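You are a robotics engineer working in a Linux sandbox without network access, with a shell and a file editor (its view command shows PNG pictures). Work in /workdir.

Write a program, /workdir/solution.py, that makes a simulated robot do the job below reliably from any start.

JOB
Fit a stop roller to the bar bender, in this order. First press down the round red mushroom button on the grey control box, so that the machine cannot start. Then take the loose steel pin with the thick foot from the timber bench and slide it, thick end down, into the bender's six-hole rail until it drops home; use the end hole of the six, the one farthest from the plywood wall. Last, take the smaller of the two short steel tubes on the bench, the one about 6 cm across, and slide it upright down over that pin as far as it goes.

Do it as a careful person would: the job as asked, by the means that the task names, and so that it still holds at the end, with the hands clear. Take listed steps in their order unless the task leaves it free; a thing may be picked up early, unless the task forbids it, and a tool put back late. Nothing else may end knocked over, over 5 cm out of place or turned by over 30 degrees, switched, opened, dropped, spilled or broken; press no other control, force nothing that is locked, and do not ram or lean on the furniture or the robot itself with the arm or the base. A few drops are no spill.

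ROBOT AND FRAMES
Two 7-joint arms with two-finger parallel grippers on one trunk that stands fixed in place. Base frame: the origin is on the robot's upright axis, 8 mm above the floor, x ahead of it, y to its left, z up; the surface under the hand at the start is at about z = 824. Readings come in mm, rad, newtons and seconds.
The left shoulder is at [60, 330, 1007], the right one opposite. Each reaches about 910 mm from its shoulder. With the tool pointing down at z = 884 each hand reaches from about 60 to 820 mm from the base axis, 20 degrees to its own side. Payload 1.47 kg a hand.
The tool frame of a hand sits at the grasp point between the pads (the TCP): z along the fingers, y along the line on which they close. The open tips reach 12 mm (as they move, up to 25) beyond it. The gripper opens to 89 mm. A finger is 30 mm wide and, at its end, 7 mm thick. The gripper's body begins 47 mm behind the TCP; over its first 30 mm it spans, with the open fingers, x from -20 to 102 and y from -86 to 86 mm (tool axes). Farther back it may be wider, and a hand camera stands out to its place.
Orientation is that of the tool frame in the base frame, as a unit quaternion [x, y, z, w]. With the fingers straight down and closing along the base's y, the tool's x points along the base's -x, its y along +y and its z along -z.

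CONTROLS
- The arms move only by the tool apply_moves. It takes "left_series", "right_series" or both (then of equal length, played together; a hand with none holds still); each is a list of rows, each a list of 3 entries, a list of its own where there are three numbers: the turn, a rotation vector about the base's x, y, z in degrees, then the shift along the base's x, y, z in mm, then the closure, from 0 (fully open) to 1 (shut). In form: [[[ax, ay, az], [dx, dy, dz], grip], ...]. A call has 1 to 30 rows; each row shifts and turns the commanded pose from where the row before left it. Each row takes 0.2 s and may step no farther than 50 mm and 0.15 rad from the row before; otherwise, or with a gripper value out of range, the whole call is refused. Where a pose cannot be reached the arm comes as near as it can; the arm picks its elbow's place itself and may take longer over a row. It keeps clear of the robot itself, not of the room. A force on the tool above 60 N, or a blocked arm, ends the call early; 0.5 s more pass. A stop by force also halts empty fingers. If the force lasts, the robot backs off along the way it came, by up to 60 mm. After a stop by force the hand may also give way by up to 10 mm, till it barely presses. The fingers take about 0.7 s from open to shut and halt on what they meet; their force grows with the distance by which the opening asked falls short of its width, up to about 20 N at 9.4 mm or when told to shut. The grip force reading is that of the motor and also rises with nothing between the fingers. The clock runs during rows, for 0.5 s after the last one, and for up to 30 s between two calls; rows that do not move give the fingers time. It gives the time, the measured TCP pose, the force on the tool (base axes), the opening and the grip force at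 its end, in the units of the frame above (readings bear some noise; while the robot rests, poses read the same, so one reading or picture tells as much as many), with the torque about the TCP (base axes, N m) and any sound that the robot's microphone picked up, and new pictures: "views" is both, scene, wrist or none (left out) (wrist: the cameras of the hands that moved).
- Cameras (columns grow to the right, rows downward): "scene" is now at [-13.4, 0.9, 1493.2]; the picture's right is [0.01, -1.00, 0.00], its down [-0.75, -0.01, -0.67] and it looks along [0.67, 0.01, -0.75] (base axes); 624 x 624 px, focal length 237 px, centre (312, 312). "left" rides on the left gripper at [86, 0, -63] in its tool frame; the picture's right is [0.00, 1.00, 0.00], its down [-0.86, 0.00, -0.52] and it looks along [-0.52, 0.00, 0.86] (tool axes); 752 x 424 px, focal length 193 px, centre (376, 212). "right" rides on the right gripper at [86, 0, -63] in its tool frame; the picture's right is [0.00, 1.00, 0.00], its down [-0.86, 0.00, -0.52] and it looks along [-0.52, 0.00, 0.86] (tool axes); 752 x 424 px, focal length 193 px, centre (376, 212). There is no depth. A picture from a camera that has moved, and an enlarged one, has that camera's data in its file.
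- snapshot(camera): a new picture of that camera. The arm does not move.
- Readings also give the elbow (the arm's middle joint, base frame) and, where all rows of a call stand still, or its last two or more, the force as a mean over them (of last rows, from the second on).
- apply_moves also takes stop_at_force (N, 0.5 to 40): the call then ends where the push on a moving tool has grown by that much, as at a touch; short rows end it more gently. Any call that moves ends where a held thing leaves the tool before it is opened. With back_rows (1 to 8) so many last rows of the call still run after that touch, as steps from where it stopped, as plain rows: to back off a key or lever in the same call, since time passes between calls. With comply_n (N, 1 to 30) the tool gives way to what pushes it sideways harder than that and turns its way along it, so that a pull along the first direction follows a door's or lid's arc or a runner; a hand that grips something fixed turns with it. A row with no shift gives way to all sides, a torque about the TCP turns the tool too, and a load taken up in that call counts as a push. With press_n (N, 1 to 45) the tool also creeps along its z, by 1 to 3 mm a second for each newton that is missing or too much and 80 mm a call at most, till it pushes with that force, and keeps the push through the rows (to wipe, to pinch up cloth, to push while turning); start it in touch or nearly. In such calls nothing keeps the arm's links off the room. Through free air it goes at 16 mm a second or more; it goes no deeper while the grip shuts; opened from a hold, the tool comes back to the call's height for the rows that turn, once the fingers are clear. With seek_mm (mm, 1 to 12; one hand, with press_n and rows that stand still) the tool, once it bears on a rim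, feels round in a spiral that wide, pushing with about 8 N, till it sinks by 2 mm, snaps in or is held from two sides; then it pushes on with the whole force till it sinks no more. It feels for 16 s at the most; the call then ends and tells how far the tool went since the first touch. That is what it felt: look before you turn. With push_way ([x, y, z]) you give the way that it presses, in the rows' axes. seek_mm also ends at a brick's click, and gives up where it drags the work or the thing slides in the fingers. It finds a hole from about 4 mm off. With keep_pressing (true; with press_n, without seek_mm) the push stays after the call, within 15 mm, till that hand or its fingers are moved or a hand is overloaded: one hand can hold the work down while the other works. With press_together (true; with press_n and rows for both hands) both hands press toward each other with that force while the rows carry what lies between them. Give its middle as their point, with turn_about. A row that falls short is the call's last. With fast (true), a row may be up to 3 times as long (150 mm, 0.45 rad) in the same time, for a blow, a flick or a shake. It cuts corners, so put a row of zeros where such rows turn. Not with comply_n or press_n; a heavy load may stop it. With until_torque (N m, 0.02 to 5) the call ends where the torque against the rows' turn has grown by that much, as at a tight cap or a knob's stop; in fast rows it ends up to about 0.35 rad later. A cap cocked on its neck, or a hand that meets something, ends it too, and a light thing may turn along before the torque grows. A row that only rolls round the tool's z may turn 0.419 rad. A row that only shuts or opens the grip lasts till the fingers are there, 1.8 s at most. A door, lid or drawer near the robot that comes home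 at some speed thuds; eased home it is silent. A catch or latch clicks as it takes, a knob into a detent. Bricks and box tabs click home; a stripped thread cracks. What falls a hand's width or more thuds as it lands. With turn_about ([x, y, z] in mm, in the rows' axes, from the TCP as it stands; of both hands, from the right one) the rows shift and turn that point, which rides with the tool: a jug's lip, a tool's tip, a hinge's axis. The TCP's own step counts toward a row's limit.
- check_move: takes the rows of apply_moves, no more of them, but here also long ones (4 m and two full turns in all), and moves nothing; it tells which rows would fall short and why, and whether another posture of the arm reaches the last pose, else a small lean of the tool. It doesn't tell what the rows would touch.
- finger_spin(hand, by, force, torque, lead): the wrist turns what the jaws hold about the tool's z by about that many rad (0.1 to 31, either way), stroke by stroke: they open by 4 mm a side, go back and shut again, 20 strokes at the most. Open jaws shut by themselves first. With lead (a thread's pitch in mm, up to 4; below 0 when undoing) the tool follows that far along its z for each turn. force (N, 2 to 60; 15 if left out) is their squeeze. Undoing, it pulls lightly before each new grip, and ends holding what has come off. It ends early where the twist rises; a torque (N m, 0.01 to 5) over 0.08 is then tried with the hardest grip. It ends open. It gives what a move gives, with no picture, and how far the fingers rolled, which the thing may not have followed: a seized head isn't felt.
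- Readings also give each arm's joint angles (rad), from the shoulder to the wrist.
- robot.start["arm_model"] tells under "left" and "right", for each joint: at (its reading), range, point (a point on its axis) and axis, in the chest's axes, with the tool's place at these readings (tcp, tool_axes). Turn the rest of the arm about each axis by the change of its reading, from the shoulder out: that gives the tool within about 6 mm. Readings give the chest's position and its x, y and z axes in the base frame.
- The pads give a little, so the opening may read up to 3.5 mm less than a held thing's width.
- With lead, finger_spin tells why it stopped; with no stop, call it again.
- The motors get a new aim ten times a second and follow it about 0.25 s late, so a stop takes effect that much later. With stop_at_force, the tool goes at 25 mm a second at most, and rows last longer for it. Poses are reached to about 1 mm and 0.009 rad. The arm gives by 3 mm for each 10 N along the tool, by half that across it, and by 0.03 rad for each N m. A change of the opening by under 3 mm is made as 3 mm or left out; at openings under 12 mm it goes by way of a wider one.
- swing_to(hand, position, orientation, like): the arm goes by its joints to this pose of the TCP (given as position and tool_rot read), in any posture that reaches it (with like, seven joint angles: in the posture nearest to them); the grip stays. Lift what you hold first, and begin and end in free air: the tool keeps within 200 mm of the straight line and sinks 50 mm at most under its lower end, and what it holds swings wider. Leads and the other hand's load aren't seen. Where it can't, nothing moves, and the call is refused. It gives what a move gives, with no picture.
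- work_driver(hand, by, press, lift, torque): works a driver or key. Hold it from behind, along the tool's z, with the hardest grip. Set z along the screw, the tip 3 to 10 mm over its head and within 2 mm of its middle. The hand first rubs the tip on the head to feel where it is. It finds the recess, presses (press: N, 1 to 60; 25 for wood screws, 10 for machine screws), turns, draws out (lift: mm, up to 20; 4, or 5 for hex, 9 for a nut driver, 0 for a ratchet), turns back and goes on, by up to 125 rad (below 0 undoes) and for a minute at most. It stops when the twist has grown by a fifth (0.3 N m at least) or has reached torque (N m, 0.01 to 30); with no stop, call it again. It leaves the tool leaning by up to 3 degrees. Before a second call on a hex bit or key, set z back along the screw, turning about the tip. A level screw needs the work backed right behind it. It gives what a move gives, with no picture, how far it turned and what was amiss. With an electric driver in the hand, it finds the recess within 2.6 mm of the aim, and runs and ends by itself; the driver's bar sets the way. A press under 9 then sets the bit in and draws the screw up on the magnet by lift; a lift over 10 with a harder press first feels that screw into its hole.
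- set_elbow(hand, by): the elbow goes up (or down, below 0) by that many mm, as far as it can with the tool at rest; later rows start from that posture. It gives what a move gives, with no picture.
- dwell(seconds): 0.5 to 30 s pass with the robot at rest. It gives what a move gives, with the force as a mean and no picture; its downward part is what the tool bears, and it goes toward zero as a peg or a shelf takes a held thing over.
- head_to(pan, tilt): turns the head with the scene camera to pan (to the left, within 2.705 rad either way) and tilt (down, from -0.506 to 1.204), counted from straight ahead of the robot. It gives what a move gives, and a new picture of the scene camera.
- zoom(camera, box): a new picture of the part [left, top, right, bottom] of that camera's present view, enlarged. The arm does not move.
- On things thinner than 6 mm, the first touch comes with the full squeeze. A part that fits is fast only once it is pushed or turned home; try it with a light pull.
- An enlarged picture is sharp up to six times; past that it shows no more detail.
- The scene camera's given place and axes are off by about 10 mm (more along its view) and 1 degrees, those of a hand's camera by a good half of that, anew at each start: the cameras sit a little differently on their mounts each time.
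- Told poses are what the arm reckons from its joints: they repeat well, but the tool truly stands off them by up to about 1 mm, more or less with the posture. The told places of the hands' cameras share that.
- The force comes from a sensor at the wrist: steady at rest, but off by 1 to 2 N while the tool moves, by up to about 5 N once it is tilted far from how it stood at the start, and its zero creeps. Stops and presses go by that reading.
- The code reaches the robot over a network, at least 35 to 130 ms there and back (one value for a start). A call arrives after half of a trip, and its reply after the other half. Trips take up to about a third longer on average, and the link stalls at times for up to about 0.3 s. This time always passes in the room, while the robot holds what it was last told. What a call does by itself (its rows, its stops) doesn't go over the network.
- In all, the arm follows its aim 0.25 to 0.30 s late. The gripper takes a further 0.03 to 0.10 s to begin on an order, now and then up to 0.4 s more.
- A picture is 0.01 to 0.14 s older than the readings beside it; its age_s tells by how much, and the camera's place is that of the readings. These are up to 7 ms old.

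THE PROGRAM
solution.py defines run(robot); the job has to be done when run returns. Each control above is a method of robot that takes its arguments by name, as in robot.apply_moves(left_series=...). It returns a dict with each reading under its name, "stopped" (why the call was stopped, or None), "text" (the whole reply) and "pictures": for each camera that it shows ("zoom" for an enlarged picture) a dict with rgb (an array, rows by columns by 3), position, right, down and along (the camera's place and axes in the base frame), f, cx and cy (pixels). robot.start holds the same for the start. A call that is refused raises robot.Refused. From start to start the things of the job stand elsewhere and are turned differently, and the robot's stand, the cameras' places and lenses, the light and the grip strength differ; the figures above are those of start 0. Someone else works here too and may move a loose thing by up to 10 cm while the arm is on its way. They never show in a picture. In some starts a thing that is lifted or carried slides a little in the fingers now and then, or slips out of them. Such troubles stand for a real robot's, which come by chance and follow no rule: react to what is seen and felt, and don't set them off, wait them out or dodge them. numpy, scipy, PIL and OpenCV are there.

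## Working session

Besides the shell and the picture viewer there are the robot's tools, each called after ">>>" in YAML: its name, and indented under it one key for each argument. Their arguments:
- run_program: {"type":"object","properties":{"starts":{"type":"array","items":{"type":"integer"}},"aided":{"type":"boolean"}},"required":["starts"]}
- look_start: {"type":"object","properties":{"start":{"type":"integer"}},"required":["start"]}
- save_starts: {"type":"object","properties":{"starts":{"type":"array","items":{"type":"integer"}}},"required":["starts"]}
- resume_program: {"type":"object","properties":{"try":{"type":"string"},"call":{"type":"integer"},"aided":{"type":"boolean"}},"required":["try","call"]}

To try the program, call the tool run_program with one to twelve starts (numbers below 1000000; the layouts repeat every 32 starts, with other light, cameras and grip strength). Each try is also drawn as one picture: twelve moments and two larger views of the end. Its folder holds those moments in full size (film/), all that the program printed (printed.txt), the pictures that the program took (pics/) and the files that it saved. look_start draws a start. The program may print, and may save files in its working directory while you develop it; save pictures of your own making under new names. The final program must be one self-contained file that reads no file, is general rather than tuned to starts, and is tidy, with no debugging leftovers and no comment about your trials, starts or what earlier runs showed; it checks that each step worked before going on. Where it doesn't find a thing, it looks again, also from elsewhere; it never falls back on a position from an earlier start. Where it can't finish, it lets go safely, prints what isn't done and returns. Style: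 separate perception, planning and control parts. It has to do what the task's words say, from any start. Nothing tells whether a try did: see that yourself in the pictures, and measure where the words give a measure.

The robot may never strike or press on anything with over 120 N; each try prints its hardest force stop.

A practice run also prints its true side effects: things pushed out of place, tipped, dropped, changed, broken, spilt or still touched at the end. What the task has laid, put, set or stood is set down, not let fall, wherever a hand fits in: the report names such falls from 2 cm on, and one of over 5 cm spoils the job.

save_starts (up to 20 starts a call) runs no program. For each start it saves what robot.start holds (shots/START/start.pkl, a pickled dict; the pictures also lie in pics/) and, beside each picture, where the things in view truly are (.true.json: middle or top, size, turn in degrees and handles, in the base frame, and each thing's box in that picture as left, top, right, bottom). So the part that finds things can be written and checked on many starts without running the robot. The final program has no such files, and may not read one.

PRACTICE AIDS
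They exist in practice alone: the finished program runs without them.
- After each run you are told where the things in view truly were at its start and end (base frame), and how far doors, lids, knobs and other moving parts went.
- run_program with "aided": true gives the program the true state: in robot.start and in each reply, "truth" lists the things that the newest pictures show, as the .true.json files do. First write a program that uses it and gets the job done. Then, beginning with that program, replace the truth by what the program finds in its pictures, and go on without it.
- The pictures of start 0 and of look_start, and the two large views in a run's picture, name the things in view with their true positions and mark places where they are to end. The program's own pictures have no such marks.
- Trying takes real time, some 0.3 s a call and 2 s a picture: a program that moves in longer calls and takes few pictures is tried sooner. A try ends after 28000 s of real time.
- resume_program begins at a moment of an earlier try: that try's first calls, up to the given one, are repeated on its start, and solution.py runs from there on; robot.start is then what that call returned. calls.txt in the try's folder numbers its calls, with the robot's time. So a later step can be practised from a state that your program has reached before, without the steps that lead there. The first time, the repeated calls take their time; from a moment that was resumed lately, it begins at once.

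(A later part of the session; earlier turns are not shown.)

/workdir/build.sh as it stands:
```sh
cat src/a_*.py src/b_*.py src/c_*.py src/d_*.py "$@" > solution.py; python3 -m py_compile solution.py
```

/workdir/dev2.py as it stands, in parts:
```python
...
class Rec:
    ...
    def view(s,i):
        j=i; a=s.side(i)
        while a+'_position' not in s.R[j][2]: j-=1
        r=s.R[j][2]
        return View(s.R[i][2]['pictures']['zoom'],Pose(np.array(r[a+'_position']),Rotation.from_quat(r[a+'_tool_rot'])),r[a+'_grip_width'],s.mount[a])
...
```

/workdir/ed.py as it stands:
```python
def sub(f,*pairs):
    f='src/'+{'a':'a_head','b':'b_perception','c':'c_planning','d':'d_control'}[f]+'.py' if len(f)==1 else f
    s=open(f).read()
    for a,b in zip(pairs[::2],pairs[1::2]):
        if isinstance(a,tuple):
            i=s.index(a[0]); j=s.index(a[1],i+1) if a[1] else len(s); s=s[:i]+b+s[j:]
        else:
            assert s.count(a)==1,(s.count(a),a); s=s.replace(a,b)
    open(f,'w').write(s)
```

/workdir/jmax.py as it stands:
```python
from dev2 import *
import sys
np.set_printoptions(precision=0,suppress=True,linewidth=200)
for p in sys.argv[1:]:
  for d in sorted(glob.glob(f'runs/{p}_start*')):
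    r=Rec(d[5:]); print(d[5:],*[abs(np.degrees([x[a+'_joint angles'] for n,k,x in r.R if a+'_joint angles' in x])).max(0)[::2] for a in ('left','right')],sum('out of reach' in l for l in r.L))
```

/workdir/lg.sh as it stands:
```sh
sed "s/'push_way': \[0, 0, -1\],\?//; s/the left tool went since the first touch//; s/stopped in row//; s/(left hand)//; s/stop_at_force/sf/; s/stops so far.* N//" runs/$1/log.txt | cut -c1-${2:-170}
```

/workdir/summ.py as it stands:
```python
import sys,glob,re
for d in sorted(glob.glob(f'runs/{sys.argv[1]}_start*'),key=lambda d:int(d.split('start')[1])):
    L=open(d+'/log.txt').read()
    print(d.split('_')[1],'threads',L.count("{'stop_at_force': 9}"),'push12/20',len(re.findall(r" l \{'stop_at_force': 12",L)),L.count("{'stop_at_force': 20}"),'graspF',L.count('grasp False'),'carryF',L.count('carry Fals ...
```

```bash
cd /workdir && ls runs/048_start170/pics | head -50; cat runs/048_start170/pics/002_*.json | head -c 900; echo; cat dev2.py; cat t6.py; free -m; nproc; cat /sys/fs/cgroup/memory.max /sys/fs/cgroup/memory.peak /sys/fs/cgroup/memory.events 2>/dev/null; ulimit -a | grep -i mem; df -h /workdir; dmesg 2>/dev/null | tail -5
```

```text
000_left.json
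000_left.png
000_right.json
000_right.png
000_scene.json
000_scene.png
005_zoom.json
005_zoom.png
008_zoom.json
008_zoom.png
010_zoom.json
010_zoom.png
013_zoom.json
013_zoom.png
016_zoom.json
016_zoom.png
019_zoom.json
019_zoom.png
023_zoom.json
023_zoom.png
027_zoom.json
027_zoom.png
030_zoom.json
030_zoom.png
032_zoom.json
032_zoom.png
035_zoom.json
035_zoom.png
038_zoom.json
038_zoom.png
041_zoom.json
041_zoom.png
043_zoom.json
043_zoom.png

import pickle,glob,json,numpy as np,time
exec(''.join(open(f).read() for f in sorted(glob.glob('src/[abcd]_*.py'))))
np.set_printoptions(precision=1,suppress=True)
cv2.setNumThreads(1)
class Rec:
    def __init__(s,d):
        s.R=pickle.load(open(f'runs/{d}/rec.pkl','rb')); s.L=open(f'runs/{d}/log.txt').read().split('\n')
        s.zs=[i for i,(n,k,r) in enumerate(s.R) if n=='zoom']; s.mount={'left':np.zeros(6),'right':np.zeros(6)}; s.d=d
        s.T={}
        for n,k,r in s.R:
            for t in r.get('truth') or []: s.T.setdefault(t['name'],t)
    def side(s,i): return s.R[i][1]['camera']
    def cal(s):
        f=f'runs/{s.d}/cal.pkl'
        if glob.glob(f): s.mount,s.H=pickle.load(open(f,'rb'))
        else:
            s.H={}
            for side in s.mount: s.mount[side],s.H[side]=calibrate([s.view(i) for i in s.zs[:14] if s.side(i)==side],824)
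            pickle.dump((s.mount,s.H),open(f,'wb'))
        s.marks=np.vstack(list(s.H.values())); s.bz=bench_height(s.marks,np.array(s.T['emergency stop']['handles'][0])+5*UP); return s
    def view(s,i):
        j=i; a=s.side(i)
        while a+'_position' not in s.R[j][2]: j-=1
        r=s.R[j][2]
        return View(s.R[i][2]['pictures']['zoom'],Pose(np.array(r[a+'_position']),Rotation.from_quat(r[a+'_tool_rot'])),r[a+'_grip_width'],s.mount[a])
    def truth(s,i,key): return [t for t in s.R[i][2]['truth'] if key in t['name']][0]
from dev2 import *
import sys
from multiprocessing import Pool
def go(d):
    r=Rec(d).cal(); o=[]; T=r.T; bz=r.bz; t0=time.process_time()
    vs=[r.view(i) for i in r.zs[:14]]
    tz=T['spare stop pin']['foot_top_z'][0]
    o.append(f"{d[9:]} {[len(h) for h in r.H.values()]}")
    try:
        b,w=find_controls(vs,WORK_AREA,824); bz=bench_height(r.marks,b); o.append(f'bz{bz-tz:+.1f} top{b[2]-bz:.0f}'); o.append(f"btn{b-T['emergency stop']['handles'][0]}")
        h,rw=find_rail(vs,Area(b+650*w,np.cross(w,UP),420,240),bz); H=T['first pin rail hole']; o.append(f"hole{(h.foot-H['top'])[:2]} s{h.score:.2f} yaw{heading_of(rw)-H['yaw']:+.1f},{heading_of(w)-90-H['yaw']:+.1f}")
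        site=Site(bz,b,w,h.foot,rw,find_bars(vs,h)); o.append(f"fit{site.fitting_heading-H['yaw']:.0f} s{site.bars.score:.2f}")
        for solid,n in ((PIN,'spare stop pin'),(TUBE,'small roller bush')):
            c=search(vs,solid,site.bench_area,bz,step=4,count=2); f=refine(vs,c[0],'xyrl')
            o.append(f"| {solid.name} e{plan_distance(f.foot,np.array(T[n]['centre'])):.1f} dD{2*f.solid.radius-T[n]['size'][0]:+.1f} dL{f.solid.length-T[n]['size'][2]:+.1f} s{c[0].score:.2f}/{c[1].score:.2f}")
    except Trouble as e: o.append(str(e))
    return ' '.join(o)+f' t{time.process_time()-t0:.0f}'
if __name__=='__main__':
    for l in Pool(2).map(go,[d.split('/')[1] for d in sorted(glob.glob(f'runs/{sys.argv[1]}_start*'))]): print(l)
               total        used        free      shared  buff/cache   available
Mem:            3984         357        3169          13         684        3627
Swap:              0           0           0
2
max locked memory           (kbytes, -l) 8192
max memory size             (kbytes, -m) unlimited
virtual memory              (kbytes, -v) unlimited
Filesystem      Size  Used Avail Use% Mounted on
/dev/vda        252G  6.8G   75G   9% /cat: 'runs/048_start170/pics/002_*.json': No such file or directory
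```

```bash
cd /workdir && cp -r src src_bak_048 && python3 - <<'EOF'
from ed import sub
sub('b', """        self.rgb = np.asarray(picture["rgb"], np.float32)
""", """        self.rgb = np.asarray(picture["rgb"], np.uint8)
""",
"""            tone = cv2.GaussianBlur(np.log(self.rgb + 12), (0, 0), 1.0)
""", """            tone = cv2.GaussianBlur(np.log(np.float32(self.rgb) + 12), (0, 0), 1.0)
""",
"""            self._fields[spread] = cv2.GaussianBlur(field, (0, 0), spread) if spread else field
        return self._fields[spread]
""", """            self._spread = spread
            self._edges = cv2.GaussianBlur(field, (0, 0), spread) if spread else field
        return self._edges
""",
"        if spread not in self._fields:\n", "        if spread != self._spread:\n",
"        self._fields = {}\n", "        self._spread = self._edges = None\n",
"np.log(view.rgb.mean(2) + 12)", "np.log(np.float32(view.rgb).mean(2) + 12)",
"np.moveaxis(view.rgb, 2, 0)", "np.moveaxis(np.float32(view.rgb), 2, 0)",
"""        unlike = np.sqrt(np.maximum(2 - 2 * looks_i @ looks_j.T, 0))
        for k in (0, 1):
            unlike[np.abs(np.subtract.outer(places_i[:, k], places_j[:, k])) > 110] = 9
        best = unlike.argmin(1)
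        first, second = np.partition(unlike, 1, axis=1)[:, :2].T
        mutual = unlike.argmin(0)[best] == np.arange(len(best))
""", """        alike = looks_i @ looks_j.T
        for k in (0, 1):
            alike[np.abs(np.subtract.outer(places_i[:, k], places_j[:, k])) > 110] = -1
        best = alike.argmax(1)
        mutual = alike.max(0)[best] == alike.max(1)
        alike.partition(-2, axis=1)
        second, first = np.sqrt(np.maximum(2 - 2 * alike[:, -2:], 0)).T
""",
"    return rays, places, np.sqrt(descriptors / (descriptors.sum(1, keepdims=True) + 1e-6))\n",
"""    looks = np.sqrt(descriptors / (descriptors.sum(1, keepdims=True) + 1e-6))
    return rays, places.astype(np.int16), looks
""")
EOF
sed -i '$d' t11.py; python3 t11.py 048_start170
```

```text
import 96 MB 0.6 s
views 129 MB 0.8 s
cal 285 MB 11.2 s
controls 285 MB 18.2 s
[ 730.5 -261.7  954.4] 833.8679423115809
rail 285 MB 20.1 s
[542.5 387.  851. ]
bars 285 MB 21.4 s
[367.2 165.7 833.9]
pin 285 MB 29.4 s
[461.1 -28.8 833.9]
tube 285 MB 40.6 s
```

```bash
cd /workdir && sh build.sh devwrap.py && python3 summ.py 048 && python3 jmax.py 048 2>&1 | tail -14
```

```text
start161 threads 2 push12/20 0 0 graspF 0 carryF 0 left 0 lost 0 | P 50  T 61  
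start162 threads 2 push12/20 0 0 graspF 0 carryF 0 left 0 lost 0 | P 50  T 63  
start164 threads 2 push12/20 0 0 graspF 1 carryF 0 left 0 lost 0 | P 49  T 62  
start165 threads 2 push12/20 0 0 graspF 1 carryF 1 left 0 lost 0 | P 50  T 63  
start166 threads 2 push12/20 0 0 graspF 1 carryF 0 left 0 lost 0 | P 52  T 62  
start167 threads 2 push12/20 0 0 graspF 1 carryF 0 left 0 lost 0 | P 49  T 60  
start168 threads 2 push12/20 0 0 graspF 0 carryF 0 left 0 lost 0 | P 49  T 63  
start169 threads 2 push12/20 0 0 graspF 1 carryF 0 left 0 lost 0 | P 49  T 62  
start170 threads 0 push12/20 0 0 graspF 0 carryF 0 left 0 lost 0 | 
start176 threads 2 push12/20 0 0 graspF 1 carryF 0 left 0 lost 0 | P 49  T 62  
start181 threads 2 push12/20 0 0 graspF 0 carryF 0 left 0 lost 0 | P 50  Passing the tube on to the left hand. T 62  
start186 threads 2 push12/20 0 0 graspF 0 carryF 0 left 1 lost 0 | P 49  Passing the tube on to the left hand. Passing the tube on to the left hand. The tube slipped out of the fingers; looking for it. T 62  
048_start162 [ 73.  81.  37. 138.] [ 50.  42.  35. 139.] 0
048_start164 [ 82.  80.  46. 136.] [ 76.  50.  46. 134.] 0
048_start165 [ 74.  80.  36. 136.] [ 60.  47.  37. 134.] 0
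048_start166 [167. 124.  33. 136.] [ 94.  68.  47. 139.] 0
048_start167 [ 96.  70.  47. 140.] [100.  72.  47. 139.] 0
048_start168 [ 73.  73.  55. 141.] [ 62.  48.  37. 143.] 0
048_start169 [158. 122.  43. 145.] [ 86.  61.  53. 136.] 0
Traceback (most recent call last):
  File "/workdir/jmax.py", line 6, in <module>
    r=Rec(d[5:]); print(d[5:],*[abs(np.degrees([x[a+'_joint angles'] for n,k,x in r.R if a+'_joint angles' in x])).max(0)[::2] for a in ('left','right')],sum('out of reach' in l for l in r.L))
  File "/workdir/dev2.py", line 7, in __init__
    s.R=pickle.load(open(f'runs/{d}/rec.pkl','rb')); s.L=open(f'runs/{d}/log.txt').read().split('\n')
                    ~~~~^^^^^^^^^^^^^^^^^^^^^^^^^^
FileNotFoundError: [Errno 2] No such file or directory: 'runs/048_start170/rec.pkl'
```

>>> run_program:
  starts: [170,171,172,173,175,177,178,180,182,183,184,185]

```text
start 170: the program ran to its end; ended at 247 s after 99 calls; force stops 0; side effects: none; picture: runs/049_start170/film.png
truly, at the start (base frame, mm): emergency stop middle [731.0, -262.0, 943.0], slid to 0.0 (shut 0.0, open 8.0); spare stop pin middle [367.0, 166.0, 893.0], turned -136.0 degrees; first pin rail hole top [543.0, 387.0, 801.0], turned 1.0 degrees; small roller bush middle [462.0, -28.0, 862.0], turned -126.0 degrees
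truly, at the end (base frame, mm): emergency stop middle [731.0, -262.0, 935.0], slid to 8.0 (shut 0.0, open 8.0); spare stop pin middle [542.0, 385.0, 861.0], turned -137.0 degrees; first pin rail hole top [543.0, 387.0, 801.0], turned 1.0 degrees; small roller bush middle [542.0, 385.0, 888.0], turned -126.0 degrees; large open stirrup leg middle [406.0, 561.0, 892.0], turned to -0.0 degrees (shut 0.0, open 50.0); large open stirrup leg middle [406.0, 562.0, 880.0], turned to 0.0 degrees (shut 0.0, open 50.0); rusty large open stirrup leg middle [407.0, 560.0, 868.0], turned to 0.0 degrees (shut 0.0, open 50.0); large open stirrup leg middle [406.0, 563.0, 856.0], turned to -0.0 degrees (shut 0.0, open 50.0); lump of scale middle [387.0, 623.0, 791.0], turned 96.0 degrees; lump of scale middle [392.0, 655.0, 790.0], turned 2.0 degrees; lump of scale middle [396.0, 592.0, 790.0], turned 131.0 degrees; lump of scale middle [395.0, 527.0, 790.0], turned 158.0 degrees
truly, parts that move: emergency stop slides from 0 (shut) to 8 (open) mm: 0 at the start, 0 to 8 on the way, 8 at the end; large open stirrup leg turns from 0 (shut) to 50 (open) degrees: -0 at the start, -0 to -0 on the way, -0 at the end; large open stirrup leg turns from 0 (shut) to 50 (open) degrees: 0 at the start, 0 to 0 on the way, 0 at the end; rusty large open stirrup leg turns from 0 (shut) to 50 (open) degrees: 0 at the start, 0 to 0 on the way, 0 at the end; large open stirrup leg turns from 0 (shut) to 50 (open) degrees: -0 at the start, -0 to -0 on the way, -0 at the end; large open stirrup inner bend turns from 0 (shut) to 50 (open) degrees: 0 at the start, 0 to 0 on the way, 0 at the end; large open stirrup inner bend turns from 0 (shut) to 50 (open) degrees: 0 at the start, 0 to 0 on the way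, 0 at the end; rusty large open stirrup inner bend turns from 0 (shut) to 50 (open) degrees: 0 at the start, 0 to 0 on the way, 0 at the end
The pin is home, 50 mm down.
The tube is home, 63 mm down.

start 171: the program ran to its end; ended at 265 s after 109 calls; force stops 0; side effects: none; picture: runs/049_start171/film.png
truly, at the start (base frame, mm): emergency stop middle [749.0, -254.0, 936.0], slid to 0.0 (shut 0.0, open 8.0); spare stop pin middle [659.0, 147.0, 886.0], turned -108.0 degrees; first pin rail hole top [541.0, 388.0, 794.0], turned 3.0 degrees; small roller bush middle [621.0, 32.0, 855.0], turned 35.0 degrees
truly, at the end (base frame, mm): emergency stop middle [749.0, -254.0, 928.0], slid to 8.0 (shut 0.0, open 8.0); spare stop pin middle [541.0, 389.0, 854.0], turned -108.0 degrees; first pin rail hole top [541.0, 388.0, 794.0], turned 3.0 degrees; small roller bush middle [541.0, 388.0, 881.0], turned 23.0 degrees; large open stirrup leg middle [399.0, 559.0, 885.0], turned to 0.0 degrees (shut 0.0, open 50.0); large open stirrup leg middle [398.0, 560.0, 873.0], turned to 0.0 degrees (shut 0.0, open 50.0); rusty large open stirrup leg middle [399.0, 558.0, 861.0], turned to 0.0 degrees (shut 0.0, open 50.0); large open stirrup leg middle [398.0, 560.0, 849.0], turned to -0.0 degrees (shut 0.0, open 50.0); lump of scale middle [377.0, 620.0, 784.0], turned 98.0 degrees; lump of scale middle [382.0, 652.0, 783.0], turned 4.0 degrees; lump of scale middle [388.0, 589.0, 783.0], turned 133.0 degrees; lump of scale middle [388.0, 524.0, 783.0], turned 160.0 degrees
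truly, parts that move: emergency stop slides from 0 (shut) to 8 (open) mm: 0 at the start, 0 to 8 on the way, 8 at the end; large open stirrup leg turns from 0 (shut) to 50 (open) degrees: 0 at the start, 0 to 0 on the way, 0 at the end; large open stirrup leg turns from 0 (shut) to 50 (open) degrees: 0 at the start, 0 to 0 on the way, 0 at the end; rusty large open stirrup leg turns from 0 (shut) to 50 (open) degrees: 0 at the start, 0 to 0 on the way, 0 at the end; large open stirrup leg turns from 0 (shut) to 50 (open) degrees: -0 at the start, -0 to -0 on the way, -0 at the end; large open stirrup inner bend turns from 0 (shut) to 50 (open) degrees: 0 at the start, 0 to 0 on the way, 0 at the end; large open stirrup inner bend turns from 0 (shut) to 50 (open) degrees: 0 at the start, 0 to 0 on the way, 0 at the end; rusty large open stirrup inner bend turns from 0 (shut) to 50 (open) degrees: 0 at the start, 0 to 0 on the way, 0 at the end
The pin is home, 48 mm down.
The tube is home, 62 mm down.

start 172: the program ran to its end; ended at 287 s after 121 calls; force stops 0; side effects: none; picture: runs/049_start172/film.png
truly, at the start (base frame, mm): emergency stop middle [640.0, -365.0, 952.0], slid to 0.0 (shut 0.0, open 8.0); spare stop pin middle [372.0, -33.0, 902.0], turned -54.0 degrees; first pin rail hole top [541.0, 303.0, 810.0], turned -7.0 degrees; small roller bush middle [483.0, -235.0, 869.0], turned -8.0 degrees; return key middle [575.0, -358.0, 934.0], slid to -0.0 (shut 0.0, open 5.0); bend angle dial middle [650.0, -276.0, 938.0], turned to 50.0 degrees (shut 0.0, open 100.0); mains isolator middle [660.0, -186.0, 938.0], turned to 0.0 degrees (shut 0.0, open 90.0)
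truly, at the end (base frame, mm): emergency stop middle [640.0, -365.0, 944.0], slid to 8.0 (shut 0.0, open 8.0); spare stop pin middle [540.0, 302.0, 870.0], turned -58.0 degrees; first pin rail hole top [541.0, 303.0, 810.0], turned -7.0 degrees; small roller bush middle [540.0, 301.0, 895.0], turned -6.0 degrees; large open stirrup leg middle [429.0, 494.0, 901.0], turned to 0.0 degrees (shut 0.0, open 50.0); large open stirrup leg middle [429.0, 495.0, 889.0], turned to 0.0 degrees (shut 0.0, open 50.0); rusty large open stirrup leg middle [429.0, 493.0, 877.0], turned to 0.0 degrees (shut 0.0, open 50.0); large open stirrup leg middle [429.0, 496.0, 865.0], turned to -0.0 degrees (shut 0.0, open 50.0); lump of scale middle [428.0, 589.0, 799.0], turned -6.0 degrees; lump of scale middle [418.0, 558.0, 799.0], turned 88.0 degrees; thin straight rod middle [505.0, -743.0, 845.0], turned -7.0 degrees; lump of scale middle [413.0, 462.0, 799.0], turned 150.0 degrees
truly, parts that move: emergency stop slides from 0 (shut) to 8 (open) mm: 0 at the start, 0 to 8 on the way, 8 at the end; return key slides from 0 (shut) to 5 (open) mm: -0 at the start, -0 to -0 on the way, -0 at the end; bend angle dial turns from 0 (shut) to 100 (open) degrees: 50 at the start, 50 to 50 on the way, 50 at the end; mains isolator turns from 0 (shut) to 90 (open) degrees: 0 at the start, 0 to 0 on the way, 0 at the end; large open stirrup leg turns from 0 (shut) to 50 (open) degrees: 0 at the start, 0 to 0 on the way, 0 at the end; large open stirrup leg turns from 0 (shut) to 50 (open) degrees: 0 at the start, 0 to 0 on the way, 0 at the end; rusty large open stirrup leg turns from 0 (shut) to 50 (open) degrees: 0 at the start, 0 to 0 on the way, 0 at the end; large open stirrup leg turns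 from 0 (shut) to 50 (open) degrees: -0 at the start, -0 to -0 on the way, -0 at the end
The pin is home, 50 mm down.
The tube slid in the fingers; taking it afresh.
The tube is home, 62 mm down.

start 173: the program ran to its end; ended at 264 s after 103 calls; force stops 0; side effects: none; picture: runs/049_start173/film.png
truly, at the start (base frame, mm): emergency stop middle [764.0, -254.0, 941.0], slid to 0.0 (shut 0.0, open 8.0); spare stop pin middle [551.0, -59.0, 891.0], turned 69.0 degrees; first pin rail hole top [522.0, 376.0, 799.0], turned 6.0 degrees; small roller bush middle [426.0, -100.0, 861.0], turned 138.0 degrees
truly, at the end (base frame, mm): emergency stop middle [764.0, -254.0, 933.0], slid to 8.0 (shut 0.0, open 8.0); spare stop pin middle [521.0, 375.0, 859.0], turned 73.0 degrees; first pin rail hole top [522.0, 376.0, 799.0], turned 6.0 degrees; small roller bush middle [522.0, 375.0, 887.0], turned 135.0 degrees; large open stirrup leg middle [371.0, 539.0, 890.0], turned to 0.0 degrees (shut 0.0, open 50.0); large open stirrup leg middle [371.0, 540.0, 878.0], turned to 0.0 degrees (shut 0.0, open 50.0); rusty large open stirrup leg middle [372.0, 537.0, 866.0], turned to 0.0 degrees (shut 0.0, open 50.0); large open stirrup leg middle [371.0, 540.0, 854.0], turned to 0.0 degrees (shut 0.0, open 50.0); lump of scale middle [349.0, 630.0, 788.0], turned 7.0 degrees; lump of scale middle [347.0, 598.0, 789.0], turned 101.0 degrees; lump of scale middle [359.0, 568.0, 788.0], turned 136.0 degrees
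truly, parts that move: emergency stop slides from 0 (shut) to 8 (open) mm: 0 at the start, 0 to 8 on the way, 8 at the end; large open stirrup leg turns from 0 (shut) to 50 (open) degrees: 0 at the start, 0 to 0 on the way, 0 at the end; large open stirrup leg turns from 0 (shut) to 50 (open) degrees: 0 at the start, 0 to 0 on the way, 0 at the end; rusty large open stirrup leg turns from 0 (shut) to 50 (open) degrees: 0 at the start, 0 to 0 on the way, 0 at the end; large open stirrup leg turns from 0 (shut) to 50 (open) degrees: -0 at the start, -0 to -0 on the way, 0 at the end; large open stirrup inner bend turns from 0 (shut) to 50 (open) degrees: 0 at the start, 0 to 0 on the way, 0 at the end; large open stirrup inner bend turns from 0 (shut) to 50 (open) degrees: 0 at the start, 0 to 0 on the way, 0 at the end; rusty large open stirrup inner bend turns from 0 (shut) to 50 (open) degrees: 0 at the start, 0 to 0 on the way, 0 at the end
The pin is home, 51 mm down.
The tube is home, 61 mm down.

start 175: the program ran to its end; ended at 275 s after 112 calls; force stops 0; side effects: none; picture: runs/049_start175/film.png
truly, at the start (base frame, mm): emergency stop middle [683.0, -280.0, 949.0], slid to 0.0 (shut 0.0, open 8.0); spare stop pin middle [559.0, -64.0, 899.0], turned -120.0 degrees; first pin rail hole top [516.0, 374.0, 807.0], turned -1.0 degrees; small roller bush middle [362.0, -67.0, 866.0], turned -167.0 degrees; return key middle [618.0, -279.0, 931.0], slid to -0.0 (shut 0.0, open 5.0); mains isolator middle [686.0, -100.0, 936.0], turned to 0.0 degrees (shut 0.0, open 90.0); bend angle dial middle [685.0, -190.0, 936.0], turned to 50.0 degrees (shut 0.0, open 100.0)
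truly, at the end (base frame, mm): emergency stop middle [683.0, -280.0, 941.0], slid to 8.0 (shut 0.0, open 8.0); spare stop pin middle [517.0, 375.0, 867.0], turned -150.0 degrees; first pin rail hole top [516.0, 374.0, 807.0], turned -1.0 degrees; small roller bush middle [516.0, 375.0, 892.0], turned -168.0 degrees; large open stirrup leg middle [386.0, 553.0, 898.0], turned to 0.0 degrees (shut 0.0, open 50.0); large open stirrup leg middle [385.0, 554.0, 886.0], turned to -0.0 degrees (shut 0.0, open 50.0); rusty large open stirrup leg middle [386.0, 552.0, 874.0], turned to 0.0 degrees (shut 0.0, open 50.0); large open stirrup leg middle [385.0, 555.0, 862.0], turned to -0.0 degrees (shut 0.0, open 50.0); lump of scale middle [368.0, 615.0, 796.0], turned 94.0 degrees; lump of scale middle [375.0, 647.0, 796.0], turned 0.0 degrees; lump of scale middle [377.0, 584.0, 796.0], turned 130.0 degrees
truly, parts that move: emergency stop slides from 0 (shut) to 8 (open) mm: 0 at the start, 0 to 8 on the way, 8 at the end; return key slides from 0 (shut) to 5 (open) mm: -0 at the start, -0 to -0 on the way, -0 at the end; mains isolator turns from 0 (shut) to 90 (open) degrees: 0 at the start, 0 to 0 on the way, 0 at the end; bend angle dial turns from 0 (shut) to 100 (open) degrees: 50 at the start, 50 to 50 on the way, 50 at the end; large open stirrup leg turns from 0 (shut) to 50 (open) degrees: 0 at the start, 0 to 0 on the way, 0 at the end; large open stirrup leg turns from 0 (shut) to 50 (open) degrees: -0 at the start, -0 to -0 on the way, -0 at the end; rusty large open stirrup leg turns from 0 (shut) to 50 (open) degrees: 0 at the start, 0 to 0 on the way, 0 at the end; large open stirrup leg turns from 0 (shut) to 50 (open) degrees: -0 at the start, -0 to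 -0 on the way, -0 at the end
The pin is home, 48 mm down.
The tube is home, 60 mm down.

start 177: the program ran to its end; ended at 292 s after 94 calls; force stops 0; side effects: none; picture: runs/049_start177/film.png
truly, at the start (base frame, mm): emergency stop middle [664.0, -275.0, 949.0], slid to 0.0 (shut 0.0, open 8.0); spare stop pin middle [636.0, 20.0, 899.0], turned 120.0 degrees; first pin rail hole top [488.0, 376.0, 807.0], turned 0.0 degrees; small roller bush middle [401.0, -37.0, 868.0], turned -84.0 degrees; return key middle [599.0, -276.0, 931.0], slid to -0.0 (shut 0.0, open 5.0); bend angle dial middle [664.0, -185.0, 936.0], turned to 50.0 degrees (shut 0.0, open 100.0); mains isolator middle [664.0, -95.0, 936.0], turned to 0.0 degrees (shut 0.0, open 90.0)
truly, at the end (base frame, mm): emergency stop middle [664.0, -275.0, 941.0], slid to 8.0 (shut 0.0, open 8.0); spare stop pin middle [475.0, 280.0, 841.0], turned 140.0 degrees; small roller bush middle [401.0, -37.0, 868.0], turned -84.0 degrees; large open stirrup leg middle [355.0, 553.0, 899.0], turned to -0.0 degrees (shut 0.0, open 50.0); large open stirrup leg middle [355.0, 555.0, 887.0], turned to 0.0 degrees (shut 0.0, open 50.0); rusty large open stirrup leg middle [355.0, 552.0, 875.0], turned to 0.0 degrees (shut 0.0, open 50.0); large open stirrup leg middle [355.0, 555.0, 863.0], turned to -0.0 degrees (shut 0.0, open 50.0); lump of scale middle [337.0, 615.0, 797.0], turned 95.0 degrees; lump of scale middle [343.0, 647.0, 796.0], turned 1.0 degrees; lump of scale middle [346.0, 584.0, 796.0], turned 130.0 degrees
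truly, parts that move: emergency stop slides from 0 (shut) to 8 (open) mm: 0 at the start, 0 to 8 on the way, 8 at the end; return key slides from 0 (shut) to 5 (open) mm: -0 at the start, -0 to -0 on the way, -0 at the end; bend angle dial turns from 0 (shut) to 100 (open) degrees: 50 at the start, 50 to 50 on the way, 50 at the end; mains isolator turns from 0 (shut) to 90 (open) degrees: 0 at the start, 0 to 0 on the way, 0 at the end; large open stirrup leg turns from 0 (shut) to 50 (open) degrees: -0 at the start, -0 to -0 on the way, -0 at the end; large open stirrup leg turns from 0 (shut) to 50 (open) degrees: 0 at the start, 0 to 0 on the way, 0 at the end; rusty large open stirrup leg turns from 0 (shut) to 50 (open) degrees: 0 at the start, 0 to 0 on the way, 0 at the end; large open stirrup leg turns from 0 (shut) to 50 (open) degrees: -0 at the start, -0 to -0 on the way, -0 at the end
The pin slipped out of the fingers; looking for it.
Not done: fit the pin, fit the tube (the pin was not found where it can be taken).

start 178: the program ran to its end; ended at 255 s after 100 calls; force stops 0; side effects: none; picture: runs/049_start178/film.png
truly, at the start (base frame, mm): emergency stop middle [660.0, -363.0, 944.0], slid to 0.0 (shut 0.0, open 8.0); spare stop pin middle [419.0, -134.0, 894.0], turned -144.0 degrees; first pin rail hole top [532.0, 300.0, 802.0], turned -4.0 degrees; small roller bush middle [485.0, -224.0, 863.0], turned 6.0 degrees
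truly, at the end (base frame, mm): emergency stop middle [660.0, -363.0, 936.0], slid to 8.0 (shut 0.0, open 8.0); spare stop pin middle [533.0, 300.0, 862.0], turned -144.0 degrees; first pin rail hole top [532.0, 300.0, 802.0], turned -4.0 degrees; small roller bush middle [532.0, 300.0, 889.0], turned 6.0 degrees; large open stirrup leg middle [412.0, 486.0, 893.0], turned to 0.0 degrees (shut 0.0, open 50.0); large open stirrup leg middle [412.0, 487.0, 881.0], turned to 0.0 degrees (shut 0.0, open 50.0); rusty large open stirrup leg middle [412.0, 485.0, 869.0], turned to 0.0 degrees (shut 0.0, open 50.0); large open stirrup leg middle [412.0, 488.0, 857.0], turned to -0.0 degrees (shut 0.0, open 50.0); lump of scale middle [406.0, 581.0, 791.0], turned -3.0 degrees; lump of scale middle [399.0, 549.0, 792.0], turned 91.0 degrees
truly, parts that move: emergency stop slides from 0 (shut) to 8 (open) mm: 0 at the start, 0 to 8 on the way, 8 at the end; large open stirrup leg turns from 0 (shut) to 50 (open) degrees: 0 at the start, 0 to 0 on the way, 0 at the end; large open stirrup leg turns from 0 (shut) to 50 (open) degrees: 0 at the start, 0 to 0 on the way, 0 at the end; rusty large open stirrup leg turns from 0 (shut) to 50 (open) degrees: 0 at the start, 0 to 0 on the way, 0 at the end; large open stirrup leg turns from 0 (shut) to 50 (open) degrees: -0 at the start, -0 to -0 on the way, -0 at the end; large open stirrup inner bend turns from 0 (shut) to 50 (open) degrees: 0 at the start, 0 to 0 on the way, 0 at the end; large open stirrup inner bend turns from 0 (shut) to 50 (open) degrees: 0 at the start, 0 to 0 on the way, 0 at the end; rusty large open stirrup inner bend turns from 0 (shut) to 50 (open) degrees: 0 at the start, 0 to 0 on the way, 0 at the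 end
The pin is home, 50 mm down.
The tube is home, 62 mm down.

start 180: the program ran to its end; ended at 252 s after 98 calls; force stops 0; side effects: none; picture: runs/049_start180/film.png
truly, at the start (base frame, mm): emergency stop middle [754.0, -283.0, 951.0], slid to 0.0 (shut 0.0, open 8.0); spare stop pin middle [412.0, 158.0, 900.0], turned -23.0 degrees; first pin rail hole top [569.0, 366.0, 808.0], turned 1.0 degrees; small roller bush middle [490.0, -36.0, 868.0], turned -6.0 degrees
truly, at the end (base frame, mm): emergency stop middle [754.0, -283.0, 943.0], slid to 8.0 (shut 0.0, open 8.0); spare stop pin middle [568.0, 367.0, 868.0], turned -24.0 degrees; first pin rail hole top [569.0, 366.0, 808.0], turned 1.0 degrees; small roller bush middle [568.0, 368.0, 894.0], turned -6.0 degrees; large open stirrup leg middle [433.0, 542.0, 900.0], turned to 0.0 degrees (shut 0.0, open 50.0); large open stirrup leg middle [433.0, 543.0, 888.0], turned to 0.0 degrees (shut 0.0, open 50.0); rusty large open stirrup leg middle [433.0, 541.0, 876.0], turned to 0.0 degrees (shut 0.0, open 50.0); large open stirrup leg middle [433.0, 543.0, 864.0], turned to -0.0 degrees (shut 0.0, open 50.0); lump of scale middle [414.0, 603.0, 798.0], turned 96.0 degrees; lump of scale middle [419.0, 635.0, 798.0], turned 2.0 degrees; lump of scale middle [422.0, 507.0, 797.0], turned -22.0 degrees
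truly, parts that move: emergency stop slides from 0 (shut) to 8 (open) mm: 0 at the start, 0 to 8 on the way, 8 at the end; large open stirrup leg turns from 0 (shut) to 50 (open) degrees: 0 at the start, 0 to 0 on the way, 0 at the end; large open stirrup leg turns from 0 (shut) to 50 (open) degrees: -0 at the start, -0 to -0 on the way, 0 at the end; rusty large open stirrup leg turns from 0 (shut) to 50 (open) degrees: 0 at the start, 0 to 0 on the way, 0 at the end; large open stirrup leg turns from 0 (shut) to 50 (open) degrees: -0 at the start, -0 to -0 on the way, -0 at the end; large open stirrup inner bend turns from 0 (shut) to 50 (open) degrees: 0 at the start, 0 to 0 on the way, 0 at the end; large open stirrup inner bend turns from 0 (shut) to 50 (open) degrees: 0 at the start, 0 to 0 on the way, 0 at the end; rusty large open stirrup inner bend turns from 0 (shut) to 50 (open) degrees: 0 at the start, 0 to 0 on the way, 0 at the end
The pin is home, 48 mm down.
The tube is home, 61 mm down.

start 182: the program ran to its end; ended at 253 s after 99 calls; force stops 0; side effects: none; picture: runs/049_start182/film.png
truly, at the start (base frame, mm): emergency stop middle [689.0, -360.0, 942.0], slid to 0.0 (shut 0.0, open 8.0); spare stop pin middle [646.0, 73.0, 892.0], turned 45.0 degrees; first pin rail hole top [556.0, 301.0, 800.0], turned -4.0 degrees; small roller bush middle [506.0, -153.0, 860.0], turned 26.0 degrees; return key middle [624.0, -356.0, 924.0], slid to -0.0 (shut 0.0, open 5.0)
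truly, at the end (base frame, mm): emergency stop middle [689.0, -360.0, 934.0], slid to 8.0 (shut 0.0, open 8.0); spare stop pin middle [555.0, 301.0, 860.0], turned 45.0 degrees; first pin rail hole top [556.0, 301.0, 800.0], turned -4.0 degrees; small roller bush middle [555.0, 301.0, 886.0], turned 26.0 degrees; large open stirrup leg middle [434.0, 487.0, 892.0], turned to 0.0 degrees (shut 0.0, open 50.0); large open stirrup leg middle [434.0, 488.0, 880.0], turned to 0.0 degrees (shut 0.0, open 50.0); rusty large open stirrup leg middle [434.0, 486.0, 868.0], turned to 0.0 degrees (shut 0.0, open 50.0); large open stirrup leg middle [434.0, 489.0, 856.0], turned to -0.0 degrees (shut 0.0, open 50.0); lump of scale middle [428.0, 581.0, 790.0], turned -3.0 degrees; lump of scale middle [420.0, 548.0, 790.0], turned -89.0 degrees; lump of scale middle [426.0, 517.0, 790.0], turned 127.0 degrees
truly, parts that move: emergency stop slides from 0 (shut) to 8 (open) mm: 0 at the start, 0 to 8 on the way, 8 at the end; return key slides from 0 (shut) to 5 (open) mm: -0 at the start, -0 to -0 on the way, -0 at the end; large open stirrup leg turns from 0 (shut) to 50 (open) degrees: 0 at the start, 0 to 0 on the way, 0 at the end; large open stirrup leg turns from 0 (shut) to 50 (open) degrees: 0 at the start, 0 to 0 on the way, 0 at the end; rusty large open stirrup leg turns from 0 (shut) to 50 (open) degrees: 0 at the start, 0 to 0 on the way, 0 at the end; large open stirrup leg turns from 0 (shut) to 50 (open) degrees: -0 at the start, -0 to -0 on the way, -0 at the end; large open stirrup inner bend turns from 0 (shut) to 50 (open) degrees: 0 at the start, 0 to 0 on the way, 0 at the end; large open stirrup inner bend turns from 0 (shut) to 50 (open) degrees: 0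 at the start, 0 to 0 on the way, 0 at the end
The pin is home, 49 mm down.
The tube is home, 60 mm down.

start 183: the program ran to its end; ended at 259 s after 102 calls; force stops 0; side effects: none; picture: runs/049_start183/film.png
truly, at the start (base frame, mm): emergency stop middle [692.0, -393.0, 942.0], slid to 0.0 (shut 0.0, open 8.0); spare stop pin middle [667.0, -39.0, 892.0], turned 104.0 degrees; first pin rail hole top [579.0, 272.0, 800.0], turned -5.0 degrees; small roller bush middle [382.0, -148.0, 861.0], turned 97.0 degrees
truly, at the end (base frame, mm): emergency stop middle [692.0, -393.0, 934.0], slid to 8.0 (shut 0.0, open 8.0); spare stop pin middle [578.0, 272.0, 860.0], turned 104.0 degrees; first pin rail hole top [579.0, 272.0, 800.0], turned -5.0 degrees; small roller bush middle [579.0, 272.0, 887.0], turned 96.0 degrees; large open stirrup leg middle [464.0, 462.0, 892.0], turned to -0.0 degrees (shut 0.0, open 50.0); large open stirrup leg middle [464.0, 463.0, 880.0], turned to 0.0 degrees (shut 0.0, open 50.0); rusty large open stirrup leg middle [464.0, 460.0, 868.0], turned to 0.0 degrees (shut 0.0, open 50.0); large open stirrup leg middle [464.0, 463.0, 856.0], turned to -0.0 degrees (shut 0.0, open 50.0); lump of scale middle [460.0, 556.0, 789.0], turned -4.0 degrees
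truly, parts that move: emergency stop slides from 0 (shut) to 8 (open) mm: 0 at the start, 0 to 8 on the way, 8 at the end; large open stirrup leg turns from 0 (shut) to 50 (open) degrees: -0 at the start, -0 to -0 on the way, -0 at the end; large open stirrup leg turns from 0 (shut) to 50 (open) degrees: 0 at the start, 0 to 0 on the way, 0 at the end; rusty large open stirrup leg turns from 0 (shut) to 50 (open) degrees: 0 at the start, 0 to 0 on the way, 0 at the end; large open stirrup leg turns from 0 (shut) to 50 (open) degrees: -0 at the start, -0 to -0 on the way, -0 at the end; large open stirrup inner bend turns from 0 (shut) to 50 (open) degrees: 0 at the start, 0 to 0 on the way, 0 at the end; large open stirrup inner bend turns from 0 (shut) to 50 (open) degrees: 0 at the start, 0 to 0 on the way, 0 at the end; rusty large open stirrup inner bend turns from 0 (shut) to 50 (open) degrees: 0 at the start, 0 to 0 on the way, 0 at the end
The pin is home, 49 mm down.
The tube is home, 63 mm down.

start 184: the program ran to its end; ended at 279 s after 112 calls; force stops 0; side effects: none; picture: runs/049_start184/film.png
truly, at the start (base frame, mm): emergency stop middle [711.0, -292.0, 935.0], slid to 0.0 (shut 0.0, open 8.0); spare stop pin middle [395.0, 72.0, 885.0], turned -37.0 degrees; first pin rail hole top [535.0, 360.0, 793.0], turned 0.0 degrees; small roller bush middle [479.0, -149.0, 853.0], turned 60.0 degrees; return key middle [646.0, -292.0, 917.0], slid to -0.0 (shut 0.0, open 5.0)
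truly, at the end (base frame, mm): emergency stop middle [711.0, -292.0, 927.0], slid to 8.0 (shut 0.0, open 8.0); spare stop pin middle [536.0, 360.0, 853.0], turned -37.0 degrees; first pin rail hole top [535.0, 360.0, 793.0], turned 0.0 degrees; small roller bush middle [536.0, 359.0, 879.0], turned 60.0 degrees; large open stirrup leg middle [402.0, 537.0, 885.0], turned to 0.0 degrees (shut 0.0, open 50.0); large open stirrup leg middle [402.0, 538.0, 873.0], turned to 0.0 degrees (shut 0.0, open 50.0); rusty large open stirrup leg middle [402.0, 536.0, 861.0], turned to 0.0 degrees (shut 0.0, open 50.0); large open stirrup leg middle [402.0, 539.0, 849.0], turned to -0.0 degrees (shut 0.0, open 50.0); lump of scale middle [390.0, 631.0, 783.0], turned 1.0 degrees; lump of scale middle [384.0, 599.0, 783.0], turned 95.0 degrees; lump of scale middle [393.0, 568.0, 782.0], turned 130.0 degrees; lump of scale middle [390.0, 503.0, 782.0], turned 157.0 degrees
truly, parts that move: emergency stop slides from 0 (shut) to 8 (open) mm: 0 at the start, 0 to 8 on the way, 8 at the end; return key slides from 0 (shut) to 5 (open) mm: -0 at the start, -0 to -0 on the way, -0 at the end; large open stirrup leg turns from 0 (shut) to 50 (open) degrees: 0 at the start, 0 to 0 on the way, 0 at the end; large open stirrup leg turns from 0 (shut) to 50 (open) degrees: 0 at the start, 0 to 0 on the way, 0 at the end; rusty large open stirrup leg turns from 0 (shut) to 50 (open) degrees: 0 at the start, 0 to 0 on the way, 0 at the end; large open stirrup leg turns from 0 (shut) to 50 (open) degrees: -0 at the start, -0 to -0 on the way, -0 at the end; large open stirrup inner bend turns from 0 (shut) to 50 (open) degrees: 0 at the start, 0 to 0 on the way, 0 at the end; large open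 stirrup inner bend turns from 0 (shut) to 50 (open) degrees: 0 at the start, 0 to 0 on the way, 0 at the end
The pin is home, 50 mm down.
The tube is home, 62 mm down.

start 185: the program ran to its end; ended at 244 s after 99 calls; force stops 0; side effects: none; picture: runs/049_start185/film.png
truly, at the start (base frame, mm): emergency stop middle [721.0, -318.0, 948.0], slid to 0.0 (shut 0.0, open 8.0); spare stop pin middle [445.0, 126.0, 898.0], turned -157.0 degrees; first pin rail hole top [561.0, 338.0, 806.0], turned -1.0 degrees; small roller bush middle [624.0, -49.0, 866.0], turned -163.0 degrees
truly, at the end (base frame, mm): emergency stop middle [721.0, -318.0, 940.0], slid to 8.0 (shut 0.0, open 8.0); spare stop pin middle [560.0, 338.0, 866.0], turned -158.0 degrees; first pin rail hole top [561.0, 338.0, 806.0], turned -1.0 degrees; small roller bush middle [561.0, 337.0, 892.0], turned -162.0 degrees; large open stirrup leg middle [432.0, 518.0, 898.0], turned to 0.0 degrees (shut 0.0, open 50.0); large open stirrup leg middle [432.0, 519.0, 886.0], turned to 0.0 degrees (shut 0.0, open 50.0); rusty large open stirrup leg middle [432.0, 517.0, 874.0], turned to 0.0 degrees (shut 0.0, open 50.0); large open stirrup leg middle [432.0, 520.0, 862.0], turned to -0.0 degrees (shut 0.0, open 50.0); lump of scale middle [422.0, 612.0, 795.0], turned 0.0 degrees; lump of scale middle [415.0, 580.0, 796.0], turned 94.0 degrees; lump of scale middle [423.0, 549.0, 795.0], turned 129.0 degrees; lump of scale middle [419.0, 484.0, 795.0], turned -25.0 degrees
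truly, parts that move: emergency stop slides from 0 (shut) to 8 (open) mm: 0 at the start, 0 to 8 on the way, 8 at the end; large open stirrup leg turns from 0 (shut) to 50 (open) degrees: 0 at the start, 0 to 0 on the way, 0 at the end; large open stirrup leg turns from 0 (shut) to 50 (open) degrees: 0 at the start, 0 to 0 on the way, 0 at the end; rusty large open stirrup leg turns from 0 (shut) to 50 (open) degrees: 0 at the start, 0 to 0 on the way, 0 at the end; large open stirrup leg turns from 0 (shut) to 50 (open) degrees: -0 at the start, -0 to -0 on the way, -0 at the end; large open stirrup inner bend turns from 0 (shut) to 50 (open) degrees: 0 at the start, 0 to 0 on the way, 0 at the end; large open stirrup inner bend turns from 0 (shut) to 50 (open) degrees: 0 at the start, 0 to 0 on the way, 0 at the end; rusty large open stirrup inner bend turns from 0 (shut) to 50 (open) degrees: 0 at the start, 0 to 0 on the way, 0 at the end
The pin is home, 52 mm down.
The tube is home, 64 mm down.
```

```bash
cd /workdir && sh lg.sh 049_start177 200 | sed -n '/choose_grasp/,$p' | head -48; ls runs/049_start177/pics | grep png | tail -16 | tr '\n' ' '; cat mont.py
```

```text
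  = choose_grasp left <pose [634.7  20.5 934.2] h-44 l25> <pin foot[634.7  20.5 839.9] top[634.7  20.5 959.2] ax[  0   0 100] D48.0 s0.42>
46 135.8 l  [487.1, 377.6, 1015.1] F [-0.6, 0.1, -0.2] w 64.0
47 139.4 l  [636.3, 20.5, 1009.4] F [0.1, 0.2, 0.3] w 64.0
48 zoom 
  = confirm <pin foot[636.4  18.6 839.9] top[636.4  18.6 959.2] ax[  0   0 100] D48.0 s0.52>
49 141.1 l  [637.4, 18.6, 1009.4] F [-0.4, 0.3, 0.2] w 64.0
50 142.5 l  [636.4, 18.4, 1009.2] F [-0.2, 0.2, 0.3] w 64.0
51 146.4 l {'sf': 6} [636.3, 18.8, 933.8] F [-0.2, 0.0, 0.3] w 64.0
52 zoom 
  = confirm <pin foot[636.3  18.1 839.9] top[636.3  18.1 959.2] ax[  0   0 100] D48.0 s0.45>
53 148.6 l  [636.1, 18.3, 933.9] F [0.9, 0.5, 0.2] w 40.0
  = grasp True
  = plan_crossing 856.8670209587383 <pose [548.8 161.3 950.9] h-44 l25>
54 151.0 l  [636.6, 18.6, 950.7] F [-0.1, 0.1, -13.9] w 40.0
55 zoom 
  = track_in_hand <pin foot[636.6  19.1 857. ] top[637.1  19.  975. ] ax[  0   0 100] D48.0 s0.45>
56 160.2 l {'sf': 3.5} [548.6, 161.5, 950.6] F [-0.2, 0.1, -13.6] w 40.0
57 zoom 
  = track_in_hand <pin foot[548.2 161.8 856.7] top[548.4 161.7 974.7] ax[  0   0 100] D48.0 s0.35>
58 162.7 l  [549.3, 160.9, 967.8] F [-0.1, 0.1, -14.0] w 40.0
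59 zoom 
  = track_in_hand <pin foot[549.1 161.7 873.8] top[549.3 161.6 991.7] ax[  0   0 100] D48.0 s0.43>
60 166.0 l  [494.0, 363.0, 970.0] F [-0.5, 0.0, 0.0] w 0.0  9 : the held thing left the tool; the commanded pose is now the measured one
61 168.4 l  [492.8, 363.0, 968.6] F [-0.2, 0.0, 0.3] w 60.1
62 170.4 l  [492.4, 363.0, 1043.5] F [-0.2, 0.0, 0.1] w 60.1
  = let_go None
63 171.9 l  [529.6, 420.7, 1047.6] F [-0.2, 0.0, 0.4] w 60.1
64 zoom 
65 173.4 l  [487.4, 377.0, 1047.8] F [-0.3, -0.1, 0.4] w 60.1
66 zoom 
  = find_on_seat None
67 175.1 l  [505.1, 349.4, 1044.9] F [-0.3, 0.2, 0.2] w 88.8
68 zoom 
69 177.1 l  [473.5, 466.8, 1044.5] F [-0.2, -0.1, 0.3] w 88.8
70 zoom 
71 179.0 l  [388.1, 381.2, 1045.2] F [-0.3, 0.0, 0.4] w 88.8
72 zoom 
  = find_standing None
73 185.7 l  [428.5, -220.1, 1109.2] F [-0.1, 0.0, 0.4] w 88.8
74 zoom 
75 189.0 l  [638.8, 60.3, 1127.9] F [-0.3, 0.2, 0.4] w 88.8
76 zoom 
77 191.8 l  [679.1, 330.1, 1108.6] F [-0.3, 0.0, 0.2] w 88.8
78 zoom 
79 196.7 l  [448.7, 400.2, 1108.6] F [0.0, -0.2, -0.1] w 88.8
80 zoom 
81 200.3 l  [378.6, 40.2, 1127.9] F [-0.4, 0.0, 0.0] w 88.8
82 zoom 
076_zoom.png 082_zoom.png 084_zoom.png 086_zoom.png 088_zoom.png 090_zoom.png 093_zoom.png 095_zoom.png 097_zoom.png 100_zoom.png 102_zoom.png 106_zoom.png 108_zoom.png 110_zoom.png 113_zoom.png 115_zoom.png import sys
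from PIL import Image,ImageDraw
def mont(files,out,n=2,scale=1.0):
    ims=[Image.open(f).convert('RGB') if isinstance(f,str) else Image.fromarray(f) for f in files]
    ims=[i.resize((int(i.width*scale),int(i.height*scale)),Image.LANCZOS) for i in ims]
    w=max(i.width for i in ims);h=max(i.height for i in ims)
    M=Image.new('RGB',(w*n,h*((len(ims)+n-1)//n)))
    for k,i in enumerate(ims):
        if isinstance(files[k],str): ImageDraw.Draw(i).text((2,2),files[k].replace('runs/','').replace('pics/',''),fill=(0,255,0))
        M.paste(i,((k%n)*w,(k//n)*h))
    M.save(out)
if __name__=='__main__':
    mont(sys.argv[4:],sys.argv[1],int(sys.argv[2]),float(sys.argv[3]))
```

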